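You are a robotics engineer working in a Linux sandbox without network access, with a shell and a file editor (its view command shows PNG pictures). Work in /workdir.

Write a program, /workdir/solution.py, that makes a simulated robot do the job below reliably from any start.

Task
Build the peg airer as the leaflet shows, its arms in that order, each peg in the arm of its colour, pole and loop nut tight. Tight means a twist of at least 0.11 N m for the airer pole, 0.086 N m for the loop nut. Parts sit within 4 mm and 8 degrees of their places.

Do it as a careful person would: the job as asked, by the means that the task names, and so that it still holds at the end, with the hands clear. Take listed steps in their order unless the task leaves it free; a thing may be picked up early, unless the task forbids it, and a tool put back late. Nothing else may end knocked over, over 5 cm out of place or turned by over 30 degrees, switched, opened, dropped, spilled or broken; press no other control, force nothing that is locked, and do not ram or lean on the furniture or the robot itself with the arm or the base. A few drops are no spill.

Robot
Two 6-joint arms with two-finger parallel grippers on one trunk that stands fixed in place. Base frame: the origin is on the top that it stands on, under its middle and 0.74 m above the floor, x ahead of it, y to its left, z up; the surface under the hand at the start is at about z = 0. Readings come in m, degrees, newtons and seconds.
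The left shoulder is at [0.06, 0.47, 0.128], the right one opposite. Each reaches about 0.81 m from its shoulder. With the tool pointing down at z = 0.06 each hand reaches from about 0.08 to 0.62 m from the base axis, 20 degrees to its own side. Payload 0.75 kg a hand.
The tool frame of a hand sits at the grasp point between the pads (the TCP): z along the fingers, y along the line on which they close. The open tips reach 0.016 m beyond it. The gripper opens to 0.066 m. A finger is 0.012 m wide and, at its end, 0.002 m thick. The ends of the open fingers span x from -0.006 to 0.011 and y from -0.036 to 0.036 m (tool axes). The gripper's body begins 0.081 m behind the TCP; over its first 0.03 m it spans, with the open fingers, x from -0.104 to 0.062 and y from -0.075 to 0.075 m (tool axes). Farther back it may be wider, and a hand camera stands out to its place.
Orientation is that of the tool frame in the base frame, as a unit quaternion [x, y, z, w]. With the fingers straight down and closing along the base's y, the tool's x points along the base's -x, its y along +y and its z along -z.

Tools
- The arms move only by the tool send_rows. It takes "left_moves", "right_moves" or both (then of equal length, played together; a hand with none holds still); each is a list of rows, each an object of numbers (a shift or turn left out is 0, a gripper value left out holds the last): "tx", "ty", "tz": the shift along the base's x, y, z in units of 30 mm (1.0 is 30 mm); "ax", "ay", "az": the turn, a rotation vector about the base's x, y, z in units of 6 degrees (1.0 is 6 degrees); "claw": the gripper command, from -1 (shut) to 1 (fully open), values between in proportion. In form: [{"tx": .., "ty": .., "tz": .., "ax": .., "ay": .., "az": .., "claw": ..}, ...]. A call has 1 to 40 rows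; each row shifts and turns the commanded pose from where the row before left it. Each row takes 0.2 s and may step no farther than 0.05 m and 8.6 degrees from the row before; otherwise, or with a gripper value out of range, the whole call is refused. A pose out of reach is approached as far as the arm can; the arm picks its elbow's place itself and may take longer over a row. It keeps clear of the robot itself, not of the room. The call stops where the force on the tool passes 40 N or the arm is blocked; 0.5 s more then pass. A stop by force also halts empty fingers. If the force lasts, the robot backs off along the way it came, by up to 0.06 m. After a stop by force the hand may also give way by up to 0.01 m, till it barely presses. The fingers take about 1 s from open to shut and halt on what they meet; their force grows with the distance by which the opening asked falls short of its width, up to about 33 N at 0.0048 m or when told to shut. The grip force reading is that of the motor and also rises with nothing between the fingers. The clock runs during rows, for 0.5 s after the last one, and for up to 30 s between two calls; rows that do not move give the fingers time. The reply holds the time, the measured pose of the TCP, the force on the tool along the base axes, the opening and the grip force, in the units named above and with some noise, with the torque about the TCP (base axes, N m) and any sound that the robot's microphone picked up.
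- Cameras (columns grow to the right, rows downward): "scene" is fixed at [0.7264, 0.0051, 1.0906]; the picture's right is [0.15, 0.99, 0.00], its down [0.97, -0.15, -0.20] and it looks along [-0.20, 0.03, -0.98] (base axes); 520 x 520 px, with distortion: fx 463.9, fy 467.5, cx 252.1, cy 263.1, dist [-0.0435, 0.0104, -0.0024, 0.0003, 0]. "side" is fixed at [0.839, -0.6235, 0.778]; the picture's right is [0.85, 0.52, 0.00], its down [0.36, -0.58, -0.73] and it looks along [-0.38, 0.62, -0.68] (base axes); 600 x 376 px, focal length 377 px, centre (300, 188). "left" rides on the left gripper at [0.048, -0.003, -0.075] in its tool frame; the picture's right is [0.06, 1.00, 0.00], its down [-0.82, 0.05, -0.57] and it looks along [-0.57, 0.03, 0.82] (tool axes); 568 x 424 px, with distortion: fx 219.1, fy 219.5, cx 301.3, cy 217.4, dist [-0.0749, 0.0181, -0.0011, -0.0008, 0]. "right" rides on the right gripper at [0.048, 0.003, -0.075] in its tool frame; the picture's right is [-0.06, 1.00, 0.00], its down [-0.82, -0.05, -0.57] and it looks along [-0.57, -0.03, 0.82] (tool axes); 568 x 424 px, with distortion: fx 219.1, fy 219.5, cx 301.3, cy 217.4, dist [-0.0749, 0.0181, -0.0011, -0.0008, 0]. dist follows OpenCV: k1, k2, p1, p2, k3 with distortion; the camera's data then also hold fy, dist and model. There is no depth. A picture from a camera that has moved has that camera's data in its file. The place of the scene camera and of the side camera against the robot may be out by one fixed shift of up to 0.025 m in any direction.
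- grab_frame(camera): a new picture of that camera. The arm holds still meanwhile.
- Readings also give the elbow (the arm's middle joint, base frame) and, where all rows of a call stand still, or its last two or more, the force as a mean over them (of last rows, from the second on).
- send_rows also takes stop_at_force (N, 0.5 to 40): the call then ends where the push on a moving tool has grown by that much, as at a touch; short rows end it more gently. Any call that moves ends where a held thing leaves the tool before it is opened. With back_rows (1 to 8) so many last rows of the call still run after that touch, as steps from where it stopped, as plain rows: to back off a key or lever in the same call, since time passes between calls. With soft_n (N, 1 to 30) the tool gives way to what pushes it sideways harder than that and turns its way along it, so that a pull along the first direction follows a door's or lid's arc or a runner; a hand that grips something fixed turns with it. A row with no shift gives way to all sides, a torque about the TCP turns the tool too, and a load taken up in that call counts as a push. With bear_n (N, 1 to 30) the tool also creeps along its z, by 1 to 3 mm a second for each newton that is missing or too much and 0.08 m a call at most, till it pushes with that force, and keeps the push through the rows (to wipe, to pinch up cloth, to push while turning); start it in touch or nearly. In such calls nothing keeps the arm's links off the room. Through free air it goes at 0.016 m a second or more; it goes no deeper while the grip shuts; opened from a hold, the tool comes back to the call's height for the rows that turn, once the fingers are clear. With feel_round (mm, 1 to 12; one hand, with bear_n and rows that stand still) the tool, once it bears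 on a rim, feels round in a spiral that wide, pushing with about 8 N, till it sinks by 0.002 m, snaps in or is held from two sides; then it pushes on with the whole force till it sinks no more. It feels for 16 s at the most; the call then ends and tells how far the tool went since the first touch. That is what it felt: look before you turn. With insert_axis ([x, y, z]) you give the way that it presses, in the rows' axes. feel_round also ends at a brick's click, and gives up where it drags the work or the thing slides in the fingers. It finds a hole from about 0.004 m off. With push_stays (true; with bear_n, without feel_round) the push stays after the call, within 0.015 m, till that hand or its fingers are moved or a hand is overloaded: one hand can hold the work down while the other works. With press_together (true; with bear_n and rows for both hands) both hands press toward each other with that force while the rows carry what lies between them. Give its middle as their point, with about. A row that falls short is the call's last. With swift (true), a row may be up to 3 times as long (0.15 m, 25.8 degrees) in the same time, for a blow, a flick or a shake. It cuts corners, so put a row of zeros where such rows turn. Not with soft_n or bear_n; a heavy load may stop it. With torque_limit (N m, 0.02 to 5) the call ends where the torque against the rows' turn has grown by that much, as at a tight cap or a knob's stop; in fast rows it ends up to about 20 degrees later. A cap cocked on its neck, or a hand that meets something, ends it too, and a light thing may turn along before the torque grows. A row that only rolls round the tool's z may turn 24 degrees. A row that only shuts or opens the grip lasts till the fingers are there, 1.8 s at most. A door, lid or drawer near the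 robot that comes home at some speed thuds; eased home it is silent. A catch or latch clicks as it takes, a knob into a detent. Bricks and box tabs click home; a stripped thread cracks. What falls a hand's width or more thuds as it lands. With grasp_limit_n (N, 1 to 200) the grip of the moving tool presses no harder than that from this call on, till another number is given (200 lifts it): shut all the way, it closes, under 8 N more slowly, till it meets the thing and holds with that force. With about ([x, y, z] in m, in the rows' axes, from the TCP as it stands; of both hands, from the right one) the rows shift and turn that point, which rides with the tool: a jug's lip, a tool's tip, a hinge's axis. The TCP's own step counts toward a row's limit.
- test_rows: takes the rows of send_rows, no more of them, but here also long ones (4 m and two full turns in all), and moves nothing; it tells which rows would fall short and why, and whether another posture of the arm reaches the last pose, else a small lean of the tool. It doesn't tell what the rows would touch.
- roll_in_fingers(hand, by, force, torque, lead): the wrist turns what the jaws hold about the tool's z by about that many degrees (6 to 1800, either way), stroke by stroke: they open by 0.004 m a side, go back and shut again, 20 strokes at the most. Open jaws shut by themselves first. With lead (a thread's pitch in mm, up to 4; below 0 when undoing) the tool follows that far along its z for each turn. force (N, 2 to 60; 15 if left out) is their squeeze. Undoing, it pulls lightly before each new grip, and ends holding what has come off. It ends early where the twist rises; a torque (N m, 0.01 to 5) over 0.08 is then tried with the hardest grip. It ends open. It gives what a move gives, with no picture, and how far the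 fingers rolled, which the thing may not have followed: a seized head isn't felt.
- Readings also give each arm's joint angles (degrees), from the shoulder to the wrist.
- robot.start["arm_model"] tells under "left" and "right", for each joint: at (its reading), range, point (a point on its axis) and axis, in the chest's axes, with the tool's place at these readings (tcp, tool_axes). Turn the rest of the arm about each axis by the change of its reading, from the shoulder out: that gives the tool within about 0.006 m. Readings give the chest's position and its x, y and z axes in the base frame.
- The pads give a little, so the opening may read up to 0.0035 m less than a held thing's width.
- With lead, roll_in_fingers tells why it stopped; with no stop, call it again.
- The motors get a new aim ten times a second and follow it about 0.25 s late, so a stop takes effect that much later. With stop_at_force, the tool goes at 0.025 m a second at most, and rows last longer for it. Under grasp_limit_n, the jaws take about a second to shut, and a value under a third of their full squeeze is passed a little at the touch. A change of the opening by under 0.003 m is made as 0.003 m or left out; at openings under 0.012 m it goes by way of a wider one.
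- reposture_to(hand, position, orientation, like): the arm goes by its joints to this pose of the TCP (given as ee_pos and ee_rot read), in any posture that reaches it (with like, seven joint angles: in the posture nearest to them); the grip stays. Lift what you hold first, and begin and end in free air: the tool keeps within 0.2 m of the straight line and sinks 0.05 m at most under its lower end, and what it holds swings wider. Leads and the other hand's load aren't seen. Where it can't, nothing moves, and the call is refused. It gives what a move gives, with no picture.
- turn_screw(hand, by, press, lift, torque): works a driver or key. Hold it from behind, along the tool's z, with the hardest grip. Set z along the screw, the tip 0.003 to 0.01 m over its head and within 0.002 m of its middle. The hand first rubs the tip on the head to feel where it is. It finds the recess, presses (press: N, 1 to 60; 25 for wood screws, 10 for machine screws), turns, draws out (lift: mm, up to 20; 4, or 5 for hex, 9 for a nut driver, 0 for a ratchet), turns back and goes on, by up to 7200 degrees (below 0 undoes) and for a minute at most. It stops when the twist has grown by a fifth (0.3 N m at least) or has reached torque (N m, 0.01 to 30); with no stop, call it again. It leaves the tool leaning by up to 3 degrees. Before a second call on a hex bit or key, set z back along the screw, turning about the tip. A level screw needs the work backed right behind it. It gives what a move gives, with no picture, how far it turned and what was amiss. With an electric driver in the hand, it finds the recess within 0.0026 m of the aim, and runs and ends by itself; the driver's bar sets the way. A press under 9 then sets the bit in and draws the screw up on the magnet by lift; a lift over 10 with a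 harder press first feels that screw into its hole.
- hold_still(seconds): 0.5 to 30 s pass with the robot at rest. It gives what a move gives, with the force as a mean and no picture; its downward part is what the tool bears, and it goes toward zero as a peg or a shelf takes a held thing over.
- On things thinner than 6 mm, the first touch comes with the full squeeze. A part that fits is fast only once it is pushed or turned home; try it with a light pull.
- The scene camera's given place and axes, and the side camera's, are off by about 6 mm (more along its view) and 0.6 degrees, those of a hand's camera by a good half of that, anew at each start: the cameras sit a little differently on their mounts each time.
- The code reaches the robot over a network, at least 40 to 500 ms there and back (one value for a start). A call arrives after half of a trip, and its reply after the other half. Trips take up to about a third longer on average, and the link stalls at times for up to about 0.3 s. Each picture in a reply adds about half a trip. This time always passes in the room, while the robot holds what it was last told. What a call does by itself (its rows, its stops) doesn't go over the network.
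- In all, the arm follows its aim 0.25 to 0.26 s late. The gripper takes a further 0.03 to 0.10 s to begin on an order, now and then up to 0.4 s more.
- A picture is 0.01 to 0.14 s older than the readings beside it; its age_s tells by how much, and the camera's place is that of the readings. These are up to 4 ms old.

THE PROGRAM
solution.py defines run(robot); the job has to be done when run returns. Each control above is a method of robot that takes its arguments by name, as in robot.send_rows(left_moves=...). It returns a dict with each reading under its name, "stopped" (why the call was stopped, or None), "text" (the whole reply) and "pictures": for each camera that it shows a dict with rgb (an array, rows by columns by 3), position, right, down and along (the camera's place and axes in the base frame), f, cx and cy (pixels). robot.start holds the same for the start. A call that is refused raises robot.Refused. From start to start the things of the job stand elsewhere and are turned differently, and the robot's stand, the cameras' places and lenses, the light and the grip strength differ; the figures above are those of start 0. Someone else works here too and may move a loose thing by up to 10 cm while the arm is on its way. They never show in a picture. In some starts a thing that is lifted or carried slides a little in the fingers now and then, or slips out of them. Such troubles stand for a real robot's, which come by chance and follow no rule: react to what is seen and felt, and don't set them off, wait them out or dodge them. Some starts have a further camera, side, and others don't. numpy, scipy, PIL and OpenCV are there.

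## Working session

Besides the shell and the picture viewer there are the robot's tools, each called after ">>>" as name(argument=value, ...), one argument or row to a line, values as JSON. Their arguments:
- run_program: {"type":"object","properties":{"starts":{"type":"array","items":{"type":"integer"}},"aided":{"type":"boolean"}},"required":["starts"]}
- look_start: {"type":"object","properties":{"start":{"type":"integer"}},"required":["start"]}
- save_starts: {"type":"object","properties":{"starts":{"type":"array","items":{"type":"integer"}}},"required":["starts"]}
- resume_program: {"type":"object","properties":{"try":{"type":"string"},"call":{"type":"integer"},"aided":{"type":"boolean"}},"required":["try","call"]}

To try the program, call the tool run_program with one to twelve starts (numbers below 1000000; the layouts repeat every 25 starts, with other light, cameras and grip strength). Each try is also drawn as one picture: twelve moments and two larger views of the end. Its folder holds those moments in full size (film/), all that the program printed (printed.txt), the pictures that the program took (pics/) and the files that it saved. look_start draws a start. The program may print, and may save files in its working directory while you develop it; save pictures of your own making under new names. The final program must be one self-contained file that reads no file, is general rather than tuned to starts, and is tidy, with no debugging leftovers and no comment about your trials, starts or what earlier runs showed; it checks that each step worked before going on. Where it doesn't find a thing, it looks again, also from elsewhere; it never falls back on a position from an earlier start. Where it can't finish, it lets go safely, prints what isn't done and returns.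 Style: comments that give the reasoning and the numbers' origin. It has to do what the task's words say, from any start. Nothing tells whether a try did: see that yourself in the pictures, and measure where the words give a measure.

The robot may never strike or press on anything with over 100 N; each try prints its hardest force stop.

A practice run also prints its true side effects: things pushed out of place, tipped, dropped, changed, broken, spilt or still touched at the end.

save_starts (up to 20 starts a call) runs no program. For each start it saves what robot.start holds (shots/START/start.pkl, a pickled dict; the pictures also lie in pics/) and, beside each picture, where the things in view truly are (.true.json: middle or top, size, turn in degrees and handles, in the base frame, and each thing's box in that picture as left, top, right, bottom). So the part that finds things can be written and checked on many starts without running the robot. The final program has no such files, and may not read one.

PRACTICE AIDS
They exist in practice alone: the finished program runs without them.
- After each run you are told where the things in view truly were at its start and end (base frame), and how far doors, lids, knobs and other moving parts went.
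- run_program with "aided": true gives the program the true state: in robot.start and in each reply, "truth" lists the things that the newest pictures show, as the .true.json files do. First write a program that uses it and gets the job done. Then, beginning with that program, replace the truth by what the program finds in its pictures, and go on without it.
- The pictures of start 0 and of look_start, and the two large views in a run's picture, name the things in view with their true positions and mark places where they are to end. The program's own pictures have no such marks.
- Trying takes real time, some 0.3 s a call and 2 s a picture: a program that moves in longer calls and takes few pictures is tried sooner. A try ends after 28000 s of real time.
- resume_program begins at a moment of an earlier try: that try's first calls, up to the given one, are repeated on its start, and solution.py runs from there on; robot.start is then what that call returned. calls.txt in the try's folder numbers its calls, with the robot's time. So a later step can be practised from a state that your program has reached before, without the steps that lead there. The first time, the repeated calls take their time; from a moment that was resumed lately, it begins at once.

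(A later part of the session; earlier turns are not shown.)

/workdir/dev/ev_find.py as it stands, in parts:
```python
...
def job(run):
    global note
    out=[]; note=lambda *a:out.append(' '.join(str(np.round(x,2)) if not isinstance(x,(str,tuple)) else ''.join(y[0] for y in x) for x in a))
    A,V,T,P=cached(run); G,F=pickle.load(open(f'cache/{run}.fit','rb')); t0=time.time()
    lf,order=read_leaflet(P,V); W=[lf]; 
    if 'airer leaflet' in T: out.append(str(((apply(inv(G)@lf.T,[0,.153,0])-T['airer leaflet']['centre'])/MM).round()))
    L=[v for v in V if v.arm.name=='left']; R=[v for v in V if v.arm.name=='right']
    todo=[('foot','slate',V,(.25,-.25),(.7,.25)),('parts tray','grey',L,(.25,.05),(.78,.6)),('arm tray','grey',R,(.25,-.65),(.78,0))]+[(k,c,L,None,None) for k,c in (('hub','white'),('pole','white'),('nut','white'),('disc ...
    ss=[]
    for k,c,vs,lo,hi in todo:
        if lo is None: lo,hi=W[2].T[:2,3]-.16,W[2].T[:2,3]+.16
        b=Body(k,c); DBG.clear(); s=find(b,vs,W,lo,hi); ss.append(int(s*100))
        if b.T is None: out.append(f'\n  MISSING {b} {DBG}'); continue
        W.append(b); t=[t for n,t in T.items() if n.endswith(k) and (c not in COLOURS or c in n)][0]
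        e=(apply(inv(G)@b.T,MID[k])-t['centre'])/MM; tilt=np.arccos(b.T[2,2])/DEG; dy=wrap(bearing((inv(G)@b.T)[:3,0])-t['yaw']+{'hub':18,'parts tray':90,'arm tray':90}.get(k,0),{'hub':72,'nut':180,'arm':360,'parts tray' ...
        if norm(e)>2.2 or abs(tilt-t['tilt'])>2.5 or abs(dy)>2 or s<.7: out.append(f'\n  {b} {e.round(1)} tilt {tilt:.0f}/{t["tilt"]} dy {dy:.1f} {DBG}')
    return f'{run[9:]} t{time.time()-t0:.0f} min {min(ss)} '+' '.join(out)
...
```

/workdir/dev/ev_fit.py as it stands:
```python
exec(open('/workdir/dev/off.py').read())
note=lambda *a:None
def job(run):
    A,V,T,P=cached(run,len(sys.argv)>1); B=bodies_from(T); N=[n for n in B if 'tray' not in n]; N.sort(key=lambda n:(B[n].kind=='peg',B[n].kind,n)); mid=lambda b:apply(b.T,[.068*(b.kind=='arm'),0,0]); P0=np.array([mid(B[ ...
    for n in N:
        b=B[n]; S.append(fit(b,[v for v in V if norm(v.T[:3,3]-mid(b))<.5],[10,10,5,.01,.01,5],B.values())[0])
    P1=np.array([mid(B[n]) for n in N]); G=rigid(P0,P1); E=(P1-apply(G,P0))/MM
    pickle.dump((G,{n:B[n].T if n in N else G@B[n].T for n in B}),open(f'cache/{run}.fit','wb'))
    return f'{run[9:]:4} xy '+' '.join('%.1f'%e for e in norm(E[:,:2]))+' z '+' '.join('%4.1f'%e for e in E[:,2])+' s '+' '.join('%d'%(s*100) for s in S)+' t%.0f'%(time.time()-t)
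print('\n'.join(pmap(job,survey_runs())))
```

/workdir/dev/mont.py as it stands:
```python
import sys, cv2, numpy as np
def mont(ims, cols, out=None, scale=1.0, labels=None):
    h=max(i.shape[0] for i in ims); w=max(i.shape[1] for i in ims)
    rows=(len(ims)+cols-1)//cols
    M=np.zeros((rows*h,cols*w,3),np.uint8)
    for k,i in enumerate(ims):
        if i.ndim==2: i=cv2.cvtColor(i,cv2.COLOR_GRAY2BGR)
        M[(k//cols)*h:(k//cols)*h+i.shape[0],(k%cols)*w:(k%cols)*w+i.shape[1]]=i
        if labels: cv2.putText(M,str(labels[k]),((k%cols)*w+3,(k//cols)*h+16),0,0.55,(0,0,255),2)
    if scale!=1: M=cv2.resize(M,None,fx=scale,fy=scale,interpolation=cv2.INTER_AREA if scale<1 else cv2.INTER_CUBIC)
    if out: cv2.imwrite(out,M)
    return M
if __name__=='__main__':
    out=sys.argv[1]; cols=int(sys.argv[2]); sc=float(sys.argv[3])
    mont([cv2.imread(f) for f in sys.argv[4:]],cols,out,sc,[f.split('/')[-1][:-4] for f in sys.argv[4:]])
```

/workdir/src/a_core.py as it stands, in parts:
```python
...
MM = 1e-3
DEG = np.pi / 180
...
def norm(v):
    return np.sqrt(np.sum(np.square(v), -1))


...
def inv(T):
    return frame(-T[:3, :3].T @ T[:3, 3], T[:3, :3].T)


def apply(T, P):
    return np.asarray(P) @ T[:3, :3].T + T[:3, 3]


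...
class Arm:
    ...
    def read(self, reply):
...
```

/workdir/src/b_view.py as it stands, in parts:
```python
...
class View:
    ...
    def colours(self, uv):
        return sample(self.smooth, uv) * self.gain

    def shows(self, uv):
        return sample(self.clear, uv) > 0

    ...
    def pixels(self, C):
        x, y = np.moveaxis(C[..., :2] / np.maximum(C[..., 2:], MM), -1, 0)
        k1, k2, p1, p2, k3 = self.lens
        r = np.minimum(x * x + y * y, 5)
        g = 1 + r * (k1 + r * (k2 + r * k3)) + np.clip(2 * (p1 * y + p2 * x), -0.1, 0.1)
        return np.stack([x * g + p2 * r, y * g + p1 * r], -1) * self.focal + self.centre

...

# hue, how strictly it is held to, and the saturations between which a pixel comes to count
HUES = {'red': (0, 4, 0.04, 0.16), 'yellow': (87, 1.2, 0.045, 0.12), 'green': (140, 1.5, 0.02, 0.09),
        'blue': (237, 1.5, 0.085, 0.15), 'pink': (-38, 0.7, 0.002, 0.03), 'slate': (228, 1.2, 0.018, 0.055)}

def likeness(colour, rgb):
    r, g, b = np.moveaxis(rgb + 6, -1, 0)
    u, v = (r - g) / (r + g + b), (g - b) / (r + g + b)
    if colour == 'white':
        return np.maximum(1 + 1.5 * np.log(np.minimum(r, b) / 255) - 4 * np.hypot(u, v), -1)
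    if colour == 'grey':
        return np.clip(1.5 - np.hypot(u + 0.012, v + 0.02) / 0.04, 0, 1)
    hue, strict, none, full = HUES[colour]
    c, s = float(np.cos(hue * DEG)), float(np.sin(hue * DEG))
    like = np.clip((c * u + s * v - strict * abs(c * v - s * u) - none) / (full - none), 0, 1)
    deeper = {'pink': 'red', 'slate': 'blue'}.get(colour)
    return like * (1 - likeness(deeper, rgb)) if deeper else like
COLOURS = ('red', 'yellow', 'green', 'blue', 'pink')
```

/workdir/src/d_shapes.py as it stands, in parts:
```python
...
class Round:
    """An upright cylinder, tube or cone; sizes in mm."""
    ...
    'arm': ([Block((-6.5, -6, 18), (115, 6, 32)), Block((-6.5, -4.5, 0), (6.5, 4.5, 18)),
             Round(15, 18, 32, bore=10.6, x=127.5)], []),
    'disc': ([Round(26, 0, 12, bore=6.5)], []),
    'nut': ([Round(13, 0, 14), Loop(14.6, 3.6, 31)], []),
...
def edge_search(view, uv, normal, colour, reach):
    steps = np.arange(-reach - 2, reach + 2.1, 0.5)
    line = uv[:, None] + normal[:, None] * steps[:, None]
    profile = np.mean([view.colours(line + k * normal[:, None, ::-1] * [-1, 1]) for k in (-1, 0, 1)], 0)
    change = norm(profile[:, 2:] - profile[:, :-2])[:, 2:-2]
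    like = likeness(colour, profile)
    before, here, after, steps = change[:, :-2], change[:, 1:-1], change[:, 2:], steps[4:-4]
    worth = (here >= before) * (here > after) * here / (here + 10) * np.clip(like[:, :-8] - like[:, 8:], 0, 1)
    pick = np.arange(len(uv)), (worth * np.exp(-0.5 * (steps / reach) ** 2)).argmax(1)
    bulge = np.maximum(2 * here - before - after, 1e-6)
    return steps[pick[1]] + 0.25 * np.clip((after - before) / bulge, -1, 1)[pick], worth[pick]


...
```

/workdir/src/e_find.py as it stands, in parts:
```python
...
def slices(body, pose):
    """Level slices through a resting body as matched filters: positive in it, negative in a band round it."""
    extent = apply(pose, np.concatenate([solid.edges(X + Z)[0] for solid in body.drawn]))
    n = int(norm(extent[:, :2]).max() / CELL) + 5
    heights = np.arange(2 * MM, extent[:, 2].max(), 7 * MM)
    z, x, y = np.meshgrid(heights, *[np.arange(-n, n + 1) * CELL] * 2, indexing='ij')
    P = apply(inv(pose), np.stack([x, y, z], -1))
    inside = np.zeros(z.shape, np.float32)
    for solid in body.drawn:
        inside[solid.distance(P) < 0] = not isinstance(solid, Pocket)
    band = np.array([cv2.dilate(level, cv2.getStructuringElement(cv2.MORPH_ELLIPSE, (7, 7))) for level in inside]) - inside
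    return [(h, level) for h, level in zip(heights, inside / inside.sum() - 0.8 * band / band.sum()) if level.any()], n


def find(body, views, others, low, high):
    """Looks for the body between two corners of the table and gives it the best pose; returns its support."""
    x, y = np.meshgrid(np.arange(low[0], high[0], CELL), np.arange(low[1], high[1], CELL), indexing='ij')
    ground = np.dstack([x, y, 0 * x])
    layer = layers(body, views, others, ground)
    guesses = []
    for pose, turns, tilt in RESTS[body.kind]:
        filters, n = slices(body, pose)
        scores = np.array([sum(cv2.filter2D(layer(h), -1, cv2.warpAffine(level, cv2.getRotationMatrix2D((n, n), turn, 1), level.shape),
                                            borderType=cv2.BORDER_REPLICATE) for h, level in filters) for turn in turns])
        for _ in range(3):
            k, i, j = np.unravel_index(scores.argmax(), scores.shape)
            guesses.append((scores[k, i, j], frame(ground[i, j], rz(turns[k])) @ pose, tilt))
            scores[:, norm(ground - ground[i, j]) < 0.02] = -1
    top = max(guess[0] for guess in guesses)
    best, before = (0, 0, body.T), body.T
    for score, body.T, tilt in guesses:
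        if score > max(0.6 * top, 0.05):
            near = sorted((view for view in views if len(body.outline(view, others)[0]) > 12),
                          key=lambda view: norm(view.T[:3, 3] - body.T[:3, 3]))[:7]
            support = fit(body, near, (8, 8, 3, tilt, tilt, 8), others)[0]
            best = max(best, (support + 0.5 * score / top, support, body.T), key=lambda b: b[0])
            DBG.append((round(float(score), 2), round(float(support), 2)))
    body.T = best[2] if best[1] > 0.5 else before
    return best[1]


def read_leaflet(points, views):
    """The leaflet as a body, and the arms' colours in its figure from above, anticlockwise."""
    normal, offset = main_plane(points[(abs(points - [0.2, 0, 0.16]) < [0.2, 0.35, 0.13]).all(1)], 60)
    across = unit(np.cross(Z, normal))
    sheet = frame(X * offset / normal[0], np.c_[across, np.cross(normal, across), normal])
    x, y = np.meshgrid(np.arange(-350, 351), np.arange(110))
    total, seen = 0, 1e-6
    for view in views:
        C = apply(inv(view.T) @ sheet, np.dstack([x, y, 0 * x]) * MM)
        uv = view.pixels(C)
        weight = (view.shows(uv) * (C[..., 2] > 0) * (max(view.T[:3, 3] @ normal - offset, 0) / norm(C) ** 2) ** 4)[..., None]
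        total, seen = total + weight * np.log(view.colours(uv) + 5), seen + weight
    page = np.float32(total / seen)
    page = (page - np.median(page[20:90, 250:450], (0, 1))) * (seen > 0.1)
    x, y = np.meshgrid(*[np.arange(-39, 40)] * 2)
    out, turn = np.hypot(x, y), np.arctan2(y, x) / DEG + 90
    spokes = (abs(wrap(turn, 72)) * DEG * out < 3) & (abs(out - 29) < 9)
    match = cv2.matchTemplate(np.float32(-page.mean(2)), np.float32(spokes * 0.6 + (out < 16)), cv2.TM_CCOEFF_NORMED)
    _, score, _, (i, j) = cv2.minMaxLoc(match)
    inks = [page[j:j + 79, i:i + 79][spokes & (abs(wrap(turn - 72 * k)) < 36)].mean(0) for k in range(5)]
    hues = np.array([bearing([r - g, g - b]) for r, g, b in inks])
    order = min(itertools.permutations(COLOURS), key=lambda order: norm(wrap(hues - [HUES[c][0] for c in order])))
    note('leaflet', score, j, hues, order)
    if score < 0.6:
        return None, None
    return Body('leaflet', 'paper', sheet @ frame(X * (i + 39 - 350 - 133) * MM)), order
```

View /workdir/v/a.png

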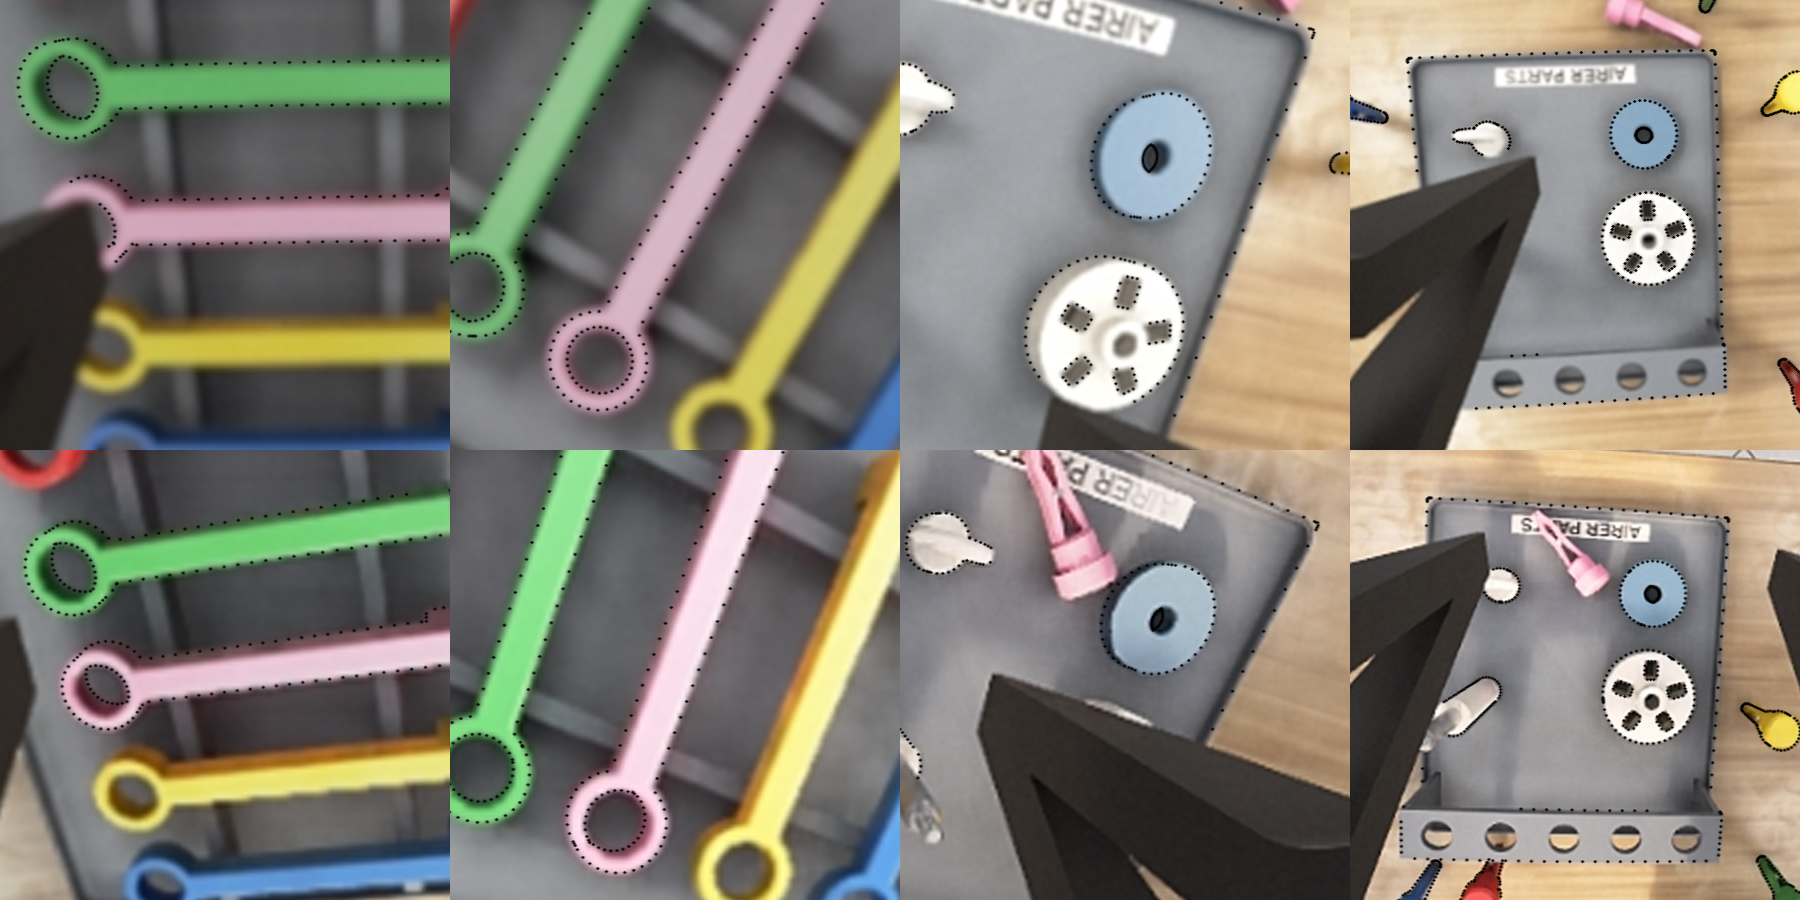

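```bash
cd /workdir && python3 - <<'E'
s=open('/workdir/src/b_view.py').read()
s=s[:s.index('def likeness')]+'''def likeness(colour, rgb, graded=False):
    r, g, b = np.moveaxis(rgb + 6, -1, 0)
    u, v = (r - g) / (r + g + b), (g - b) / (r + g + b)
    if colour == 'white':
        return np.maximum(1 + 1.5 * np.log(np.minimum(r, b) / 255) - 4 * np.hypot(u, v), -1)
    if colour == 'grey':
        like = 1.4 - np.hypot(u + 0.012, v + 0.02) / 0.06
        return like if graded else np.clip(like, 0, 1)
    hue, strict, none, full = HUES[colour]
    c, s = float(np.cos(hue * DEG)), float(np.sin(hue * DEG))
    tint = c * u + s * v - strict * abs(c * v - s * u)
    if graded:
        return np.maximum(tint, 0) / full * (r + g + b) / 500
    like = np.clip((tint - none) / (full - none), 0, 1)
    deeper = {'pink': 'red', 'slate': 'blue'}.get(colour)
    return like * (1 - likeness(deeper, rgb)) if deeper else like
'''
s=s.replace("# hue, how","COLOURS = ('red', 'yellow', 'green', 'blue', 'pink')\n# hue, how")
open('/workdir/src/b_view.py','w').write(s)
s=open('/workdir/src/d_shapes.py').read()
s=s.replace("likeness(colour, profile)","likeness(colour, profile, graded=True)").replace("Round(26, 0, 12, bore=6.5)","Round(26, 0, 12)").replace("Round(15, 18, 32, bore=10.6","Round(14.6, 18, 32, bore=10.2")
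open('/workdir/src/d_shapes.py','w').write(s)
E
sed -i 's/        if lo is None: lo,hi=W\[2\]/        if lo is None and len(W)<4: continue\n        if lo is None: lo,hi=W[2]/' dev/ev_find.py; python3 dev/ev_fit.py | sed 's/xy.* z/ z/'; python3 dev/ev_find.py
```

```text
0     z  0.3  0.6  1.0  0.6  1.0  0.2 -0.8 -0.2  0.9  0.5 -0.9 -0.8 -1.0 -0.8 -0.4 s 84 83 87 83 89 82 85 95 86 95 73 87 87 87 92 t5
25    z  0.1  0.5  0.8  0.3  0.7  0.9 -0.5 -0.7  0.1  0.4 -1.1 -1.5 -1.7 -1.6 -1.0 s 85 88 87 90 87 78 81 94 88 94 74 77 76 75 86 t4
102   z  0.6  0.8  1.0  0.5  1.1  0.5 -0.6 -0.1  0.5  0.7 -1.1 -0.6 -1.0 -0.1 s 88 89 90 88 91 86 86 98 92 97 87 93 88 89 t5
103   z -0.6 -0.1  0.5  0.2  0.6  1.1 -0.6 -0.2  1.2  0.8 -1.5 -0.4 -0.0 -0.3 s 87 89 89 87 90 81 83 96 84 96 86 84 91 93 t5
106   z  0.4  0.3  0.6  0.4  0.9  0.2 -0.2 -0.3  0.6  0.2 -0.4 -1.8 -1.3 -0.9 -0.2 s 86 85 88 87 90 88 86 96 85 97 77 86 89 78 83 t5
107   z  1.5  1.5  2.0  1.5  2.1  1.7 -0.2  0.1  0.5  0.5 -0.4 -0.2 -0.2 -0.3  0.1 s 83 86 88 90 86 86 85 95 93 93 76 82 86 89 69 t5
108   z  0.0  0.2  0.5  0.2  0.5  0.8 -0.7 -0.2  0.7  1.1 -0.1 -1.1 -0.7 -0.7 s 85 87 83 92 83 85 86 97 84 96 92 87 82 89 t4
109   z  0.8  1.0  1.5  1.1  1.6  0.4 -0.4 -0.4  0.5  0.4 -1.1 -0.7 -0.9 -0.6 s 82 79 89 83 87 91 85 96 84 96 96 90 85 91 t4
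110   z -0.3  0.2  0.4  0.2  0.3  1.0 -0.5 -0.3  0.6  0.7 -1.3 -0.7 -1.1 -0.9 s 89 89 88 88 87 85 88 97 78 95 78 86 85 91 t5
111   z  0.7  0.8  1.4  0.6  1.2  1.0 -0.8 -0.3  0.4  0.5 -1.4 -1.6 -0.2 -0.7 s 81 83 84 83 81 85 81 97 84 95 81 81 81 94 t4
113   z -0.3  0.3  0.4  0.1  0.3  0.5 -0.8 -0.6  0.3  0.5 -0.8 -0.5 -0.9 s 87 83 83 89 83 81 82 96 93 92 79 86 89 t5
114   z  0.2  0.6  1.0  0.6  0.9  1.0 -1.2 -0.3  0.0  0.6 -1.3 -0.8 -1.1 -0.4 s 90 94 87 95 90 83 92 98 92 96 94 86 82 78 t4
117   z  0.1  0.8  1.0  1.0  0.8  1.5 -0.7  0.2  1.1  1.6 -1.2 -1.2 -0.8 s 91 89 87 95 87 81 89 98 93 94 81 84 94 t5
121   z -0.1  0.8  0.6  0.7  0.4  0.5 -0.4 -0.2 -0.1  0.6 -0.4 -0.7 -0.7 -0.9 s 93 86 84 93 87 85 92 96 93 93 73 95 86 92 t4
123   z  0.0  0.4  0.7  0.4  0.6  1.0 -0.6 -0.1  1.1  0.6 -0.9 -0.6 -0.7 -0.1 s 88 88 91 89 88 84 88 97 95 96 89 93 80 93 t5
124   z  0.2  0.9  1.0  0.4  1.6  3.2 -0.6 -0.3  1.0  0.5 -0.8 -0.6 -1.5 -0.3 s 87 85 49 85 89 83 85 96 91 96 81 83 83 93 t5
0 t24 min 35 leaflet 0.9 15 [   8.3    69.4   132.54 -114.36   -6.88] rygbp [24. -2. -1.] 
  MISSING grey parts tray [(0.57, 0.36), (0.54, 0.37), (0.51, 0.32)] 
  MISSING grey arm tray [(0.49, 0.42), (0.44, 0.3), (0.4, 0.25)] 
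  blue peg [-0.2 -0.4 -1.1] tilt 0/0 dy 0.0 [(0.5, 0.64)]
25 t25 min 41 leaflet 0.9 15 [   8.29   68.77  134.   -111.24   -9.9 ] rygbp [24. -2. -0.] 
  MISSING grey parts tray [(0.58, 0.45), (0.55, 0.39), (0.53, 0.27)] 
  MISSING grey arm tray [(0.51, 0.41), (0.47, 0.28), (0.42, 0.28)] 
  red peg [ 0.3 -0.4 -1.7] tilt 0/0 dy 0.0 [(0.57, 0.67)] 
  blue peg [ 0.1 -0.6 -1.1] tilt 0/0 dy -0.0 [(0.5, 0.63)]
102 t25 min 36 leaflet 0.89 15 [   5.18   74.4   133.67 -119.26  -11.95] rygbp [23. -1. -0.] 
  MISSING grey parts tray [(0.57, 0.37), (0.54, 0.37), (0.52, 0.32)] 
  MISSING grey arm tray [(0.49, 0.48), (0.47, 0.28), (0.41, 0.26)] 
  red peg [-0.6 -1.3 -1.2] tilt 94/96 dy -0.0 [(0.54, 0.61), (0.43, 0.31), (0.43, 0.51)]
103 t24 min 45 leaflet 0.9 15 [  10.23   69.76  124.37 -104.86   -6.58] rygbp [22.  0. -0.] 
  grey parts tray [-0.7 -0.9 -0.4] tilt 0/0 dy 0.0 [(0.53, 0.69), (0.52, 0.14), (0.49, 0.34)] 
  MISSING grey arm tray [(0.48, 0.45), (0.46, 0.27), (0.4, 0.25)] 
  red peg [ 0.5 -0.4  0.1] tilt 86/89 dy 0.0 [(0.59, 0.82), (0.47, 0.4), (0.46, 0.45)]
106 t23 min 36 leaflet 0.9 16 [   9.32   64.98  123.78 -102.03   -7.24] rygbp [24.  2. -0.] 
  MISSING grey parts tray [(0.57, 0.38), (0.55, 0.32), (0.52, 0.29)] 
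  MISSING grey arm tray [(0.45, 0.37), (0.43, 0.24), (0.41, 0.25)] 
  yellow peg [-0.1 -1.  -0.8] tilt 0/0 dy 0.0 [(0.5, 0.61)]
107 t24 min 36 leaflet 0.9 16 [   6.61   70.76  133.74 -117.09  -13.43] rygbp [24.  0. -0.] 
  MISSING grey parts tray [(0.55, 0.37), (0.54, 0.39), (0.52, 0.27)] 
  MISSING grey arm tray [(0.5, 0.36), (0.46, 0.29), (0.4, 0.11)] 
  yellow peg [-0.2 -0.1  0. ] tilt 0/0 dy 0.0 [(0.34, 0.63)]
108 t24 min 39 leaflet 0.89 15 [   2.99   73.91  137.6  -122.25  -15.45] rygbp [23.  3. -0.] 
  MISSING grey parts tray [(0.53, 0.13), (0.51, 0.39), (0.5, 0.15)] 
  MISSING grey arm tray [(0.47, 0.48), (0.44, 0.27), (0.42, 0.29)] 
  blue peg [-0.3 -1.1  2.8] tilt 85/82 dy 0.0 [(0.65, 0.89), (0.49, 0.44), (0.48, 0.25)]
109 t24 min 34 leaflet 0.89 15 [   2.1    78.11  140.09 -122.46  -17.96] rygbp [23.  0. -0.] 
  MISSING grey parts tray [(0.52, 0.15), (0.51, 0.34), (0.51, 0.35)] 
  MISSING grey arm tray [(0.48, 0.37), (0.45, 0.31), (0.39, 0.18)] 
  green peg [ 0.3 -0.5  0.1] tilt 87/83 dy -0.0 [(0.63, 0.84), (0.47, 0.46), (0.44, 0.33)]
110 t24 min 35 leaflet 0.9 15 [   8.1    70.96  131.85 -115.65   -8.76] rygbp [23.  1. -1.] 
  grey parts tray [-0.4 -1.5 -0.5] tilt 0/0 dy 0.4 [(0.52, 0.67), (0.51, 0.29), (0.5, 0.38)] 
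  MISSING grey arm tray [(0.49, 0.36), (0.45, 0.22), (0.4, 0.13)]
111 t24 min 40 leaflet 0.89 16 [  11.23   68.73  126.05 -110.84   -3.45] rygbp [23.  3. -0.] 
  MISSING grey parts tray [(0.58, 0.41), (0.54, 0.38), (0.53, 0.29)] 
  MISSING grey arm tray [(0.48, 0.46), (0.45, 0.26), (0.42, 0.26)] 
  pink peg [0.5 0.2 1. ] tilt 87/82 dy -0.0 [(0.62, 0.72), (0.48, 0.41), (0.48, 0.29)]
113 t24 min 38 leaflet 0.9 15 [   6.87   71.23  131.5  -114.58  -11.15] rygbp [23.  1. -0.] 
  MISSING grey parts tray [(0.53, 0.26), (0.51, 0.38), (0.5, 0.33)] 
  MISSING grey arm tray [(0.48, 0.39), (0.44, 0.28), (0.41, 0.21)]
114 t23 min 38 leaflet 0.89 15 [  11.53   73.45  129.39 -118.85   -9.34] rygbp [23. -1. -0.] 
  MISSING grey parts tray [(0.57, 0.39), (0.54, 0.24), (0.53, 0.09)] 
  MISSING grey arm tray [(0.49, 0.42), (0.45, 0.27), (0.41, 0.44)] 
  yellow peg [-0.1  0.5  2.2] tilt 89/83 dy -0.0 [(0.62, 0.83), (0.52, 0.61), (0.45, 0.47)]
117 t23 min 35 leaflet 0.9 14 [   5.44   72.23  133.45 -111.11   -9.5 ] rygbp [22.  4. -1.] 
  MISSING grey parts tray [(0.53, 0.35), (0.53, 0.15), (0.5, 0.17)] 
  MISSING grey arm tray [(0.51, 0.47), (0.47, 0.25), (0.43, 0.2)] 
  green peg [ 1.  -0.1 -2.1] tilt 96/97 dy 0.0 [(0.63, 0.78), (0.53, 0.37), (0.52, 0.5)] 
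  blue peg [ 0.3 -0.2 -1.2] tilt 0/0 dy -0.0 [(0.55, 0.69)] 
  pink peg [ 0.1 -1.2 -1.3] tilt 0/0 dy 0.0 [(0.59, 0.65)]
121 t25 min 46 leaflet 0.89 15 [   6.07   75.12  133.37 -119.89  -10.37] rygbp [24.  1. -0.] 
  grey parts tray [-0.7 -1.7 -1.2] tilt 0/0 dy 180.0 [(0.57, 0.52), (0.53, 0.26), (0.52, 0.34)] 
  MISSING grey arm tray [(0.45, 0.47), (0.43, 0.26), (0.42, 0.27)]
123 t22 min 41 leaflet 0.88 16 [  24.97   74.2   131.58 -116.14  -10.37] rygbp [23. -1. -0.] 
  MISSING grey parts tray [(0.56, 0.42), (0.53, 0.36), (0.51, 0.3)] 
  MISSING grey arm tray [(0.49, 0.46), (0.45, 0.28), (0.41, 0.2)]
124 t22 min 43 leaflet 0.9 15 [   9.4    67.69  123.02 -109.06   -5.64] rygbp [23.  4. -0.] 
  MISSING grey parts tray [(0.55, 0.47), (0.51, 0.3), (0.51, 0.34)] 
  MISSING grey arm tray [(0.46, 0.44), (0.42, 0.09), (0.39, 0.37)] 
  pink arm [-0.5  0.9  1.1] tilt 0/0 dy 0.3 [(0.44, 0.57), (0.4, 0.22), (0.39, 0.27)] 
  blue peg [0.2 0.3 1.9] tilt 81/77 dy -0.0 [(0.57, 0.86), (0.44, 0.86), (0.42, 0.27)]
```

```bash
cd /workdir && python3 - <<'E'
s=open('/workdir/src/e_find.py').read()
a=s.index("    band = np.array([cv2.dilate"); b=s.index("def find(")
s=s[:a]+'''    grown = lambda cells: np.array([cv2.dilate(level, cv2.getStructuringElement(cv2.MORPH_ELLIPSE, (7, 7))) for level in cells])
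    band = grown(inside) * (1 - np.maximum.accumulate(inside))
    inside *= grown(band)
    return [(h, level) for h, level in zip(heights, inside / inside.sum() - 0.8 * band / band.sum()) if level.any()], n


'''+s[b:]
a=s.index("    total, seen = 0, 1e-6"); b=s.index("    x, y = np.meshgrid(*[np.arange(-39")
s=s[:a]+'''    pages, sharpness = [], []
    for view in views:
        C = apply(inv(view.T) @ sheet, np.dstack([x, y, 0 * x]) * MM)
        uv = view.pixels(C)
        seen = view.shows(uv) & (C[..., 2] > 0)
        page = np.float32(np.log(view.colours(uv) + 5))
        pages.append(page - cv2.blur(cv2.dilate(cv2.blur(page, (5, 5)), np.ones((41, 41))), (21, 21)))
        sharpness.append(seen * (view.T[:3, 3] @ normal - offset) / norm(C) ** 2)
    page = np.median(np.take_along_axis(np.array(pages), np.argsort(sharpness, 0)[-3:, ..., None], 0), 0)
'''+s[b:]
open('/workdir/src/e_find.py','w').write(s)
E
python3 dev/ev_find.py;  python3 dev/mont.py v/a.png 3 1 $(ls runs/028_start124/pics/*right.png | sed -n '3p;6p;11p')
```

```text
0 t24 min 35 leaflet 0.9 15 [  11.06   69.51  133.05 -110.03   -3.02] rygbp [24. -2. -1.] 
  MISSING grey parts tray [(0.61, 0.36), (0.42, 0.42), (0.39, 0.32)] 
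  grey arm tray [-0.1 -1.1 -2.7] tilt 0/0 dy 0.3 [(0.58, 0.71), (0.41, 0.42), (0.4, 0.39)] 
  blue peg [-0.2 -0.4 -1.1] tilt 0/0 dy 0.0 [(0.49, 0.64)]
25 t25 min 70 leaflet 0.9 15 [   5.3    65.61  131.91 -106.44  -12.57] rygbp [24. -2. -0.]
102 t23 min 36 leaflet 0.89 15 [   4.66   74.38  133.88 -119.78  -11.42] rygbp [23. -1. -0.] 
  MISSING grey parts tray [(0.62, 0.37), (0.43, 0.4), (0.38, 0.33)] 
  grey arm tray [-0.2 -0.1 -2.5] tilt 0/0 dy -0.0 [(0.61, 0.76), (0.4, 0.48), (0.4, 0.46)] 
  red peg [-0.6 -1.3 -1.2] tilt 94/96 dy -0.0 [(0.56, 0.61), (0.45, 0.31), (0.44, 0.51)]
103 t26 min 68 leaflet 0.9 15 [  10.9    67.6   120.5  -101.34   -3.39] rygbp [22.  0. -0.] 
  grey parts tray [-0.7 -0.9 -0.4] tilt 0/0 dy 0.1 [(0.57, 0.68), (0.41, 0.39), (0.37, 0.33)] 
  grey arm tray [ 0.4 -0.6 -2.8] tilt 0/0 dy 0.6 [(0.59, 0.77), (0.39, 0.35), (0.39, 0.41)] 
  red peg [ 0.5 -0.3  0.1] tilt 86/89 dy 0.0 [(0.63, 0.84), (0.49, 0.4), (0.47, 0.28)]
106 t25 min 66 leaflet 0.9 16 [  12.4    60.74  111.11 -111.64   -8.58] rygbp [24.  2. -0.] 
  grey parts tray [-1.  -1.7 -0.5] tilt 0/0 dy -0.1 [(0.62, 0.67), (0.43, 0.43), (0.39, 0.35)]
107 t26 min 70 leaflet 0.9 16 [   5.75   70.63  130.86 -108.12  -12.01] rygbp [24.  0. -0.]
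108 t20 min 56 leaflet 0.89 15 [   1.79   75.73  140.88 -123.12  -17.26] rygbp [23.  3. -0.] 
  grey parts tray [-1.7 -1.   0.4] tilt 0/0 dy -0.6 [(0.55, 0.33), (0.41, 0.56), (0.36, 0.3)] 
  blue peg [-0.3 -1.1  2.8] tilt 85/82 dy 0.0 [(0.7, 0.89), (0.51, 0.46), (0.51, 0.25)]
109 t17 min 39 leaflet 0.89 15 [   4.17   78.5   138.6  -125.38  -16.21] rygbp [23.  0. -0.] 
  MISSING grey parts tray [(0.57, 0.39), (0.4, 0.42), (0.39, 0.19)] 
  grey arm tray [ 0.1 -0.9 -2.1] tilt 0/0 dy -0.1 [(0.59, 0.76), (0.42, 0.38), (0.42, 0.47)] 
  green peg [ 0.2 -0.5  0.1] tilt 86/83 dy 0.0 [(0.65, 0.84), (0.47, 0.33), (0.46, 0.42)]
110 t22 min 66 leaflet 0.89 15 [   7.56   70.11  130.68 -113.31   -6.08] rygbp [23.  1. -1.] 
  grey parts tray [-0.4 -1.5 -0.5] tilt 0/0 dy 0.4 [(0.57, 0.67), (0.38, 0.41), (0.36, 0.38)]
111 t20 min 40 leaflet 0.9 16 [   9.85   68.64  126.84 -109.61   -5.84] rygbp [23.  3. -0.] 
  MISSING grey parts tray [(0.64, 0.41), (0.43, 0.42), (0.39, 0.32)] 
  grey arm tray [-0.  -0.4 -2.3] tilt 0/0 dy 0.4 [(0.59, 0.76), (0.4, 0.41), (0.39, 0.48)] 
  pink peg [0.5 0.2 1. ] tilt 87/82 dy -0.0 [(0.64, 0.72), (0.5, 0.29), (0.49, 0.41)]
113 t24 min 68 leaflet 0.89 15 [   6.96   69.63  129.32 -110.4    -9.92] rygbp [23.  1. -0.] 
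  grey parts tray [ 0.1 -0.1  0.9] tilt 0/0 dy -0.3 [(0.53, 0.69), (0.37, 0.36), (0.37, 0.17)] 
  grey arm tray [ 0.1 -0.3 -3.1] tilt 0/0 dy -0.4 [(0.6, 0.75), (0.4, 0.39), (0.4, 0.41)]
114 t21 min 38 leaflet 0.89 15 [  10.41   71.66  128.54 -116.18   -7.56] rygbp [23. -1. -0.] 
  MISSING grey parts tray [(0.63, 0.39), (0.43, 0.39), (0.39, 0.29)] 
  yellow peg [-0.1  0.5  2.2] tilt 89/83 dy -0.0 [(0.65, 0.83), (0.55, 0.61), (0.47, 0.32)]
117 t29 min 69 leaflet 0.9 14 [   3.71   71.43  131.41 -112.93   -9.99] rygbp [22.  4. -1.] 
  grey parts tray [-0.3 -0.9  1. ] tilt 0/0 dy -0.2 [(0.57, 0.7), (0.43, 0.36), (0.38, 0.27)] 
  green peg [ 1.  -0.1 -2.1] tilt 96/97 dy 0.0 [(0.67, 0.78), (0.57, 0.37), (0.53, 0.5)]
121 t26 min 51 leaflet 0.88 15 [   6.94   74.97  131.9  -119.15  -10.03] rygbp [24.  1. -0.] 
  grey parts tray [-0.8 -1.7 -1.3] tilt 0/0 dy 179.9 [(0.59, 0.52), (0.4, 0.44), (0.4, 0.3)]
123 t21 min 71 leaflet 0.88 16 [  25.26   73.84  130.76 -114.75  -10.15] rygbp [23. -1. -0.]
124 t20 min 57 leaflet 0.89 15 [   7.55   68.36  122.05 -109.11   -4.36] rygbp [23.  4. -0.] 
  grey parts tray [-1.5 -1.  -0.4] tilt 0/0 dy -0.0 [(0.53, 0.67), (0.39, 0.33), (0.36, 0.36)] 
  grey arm tray [ 0.   0.  -3.2] tilt 0/0 dy 0.3 [(0.58, 0.71), (0.43, 0.38), (0.39, 0.41)] 
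  pink arm [-0.5  0.9  1.1] tilt 0/0 dy 0.3 [(0.44, 0.57), (0.4, 0.22), (0.39, 0.27)] 
  blue peg [0.2 0.3 1.9] tilt 81/77 dy 0.0 [(0.59, 0.86), (0.46, 0.87), (0.44, 0.27)]
```

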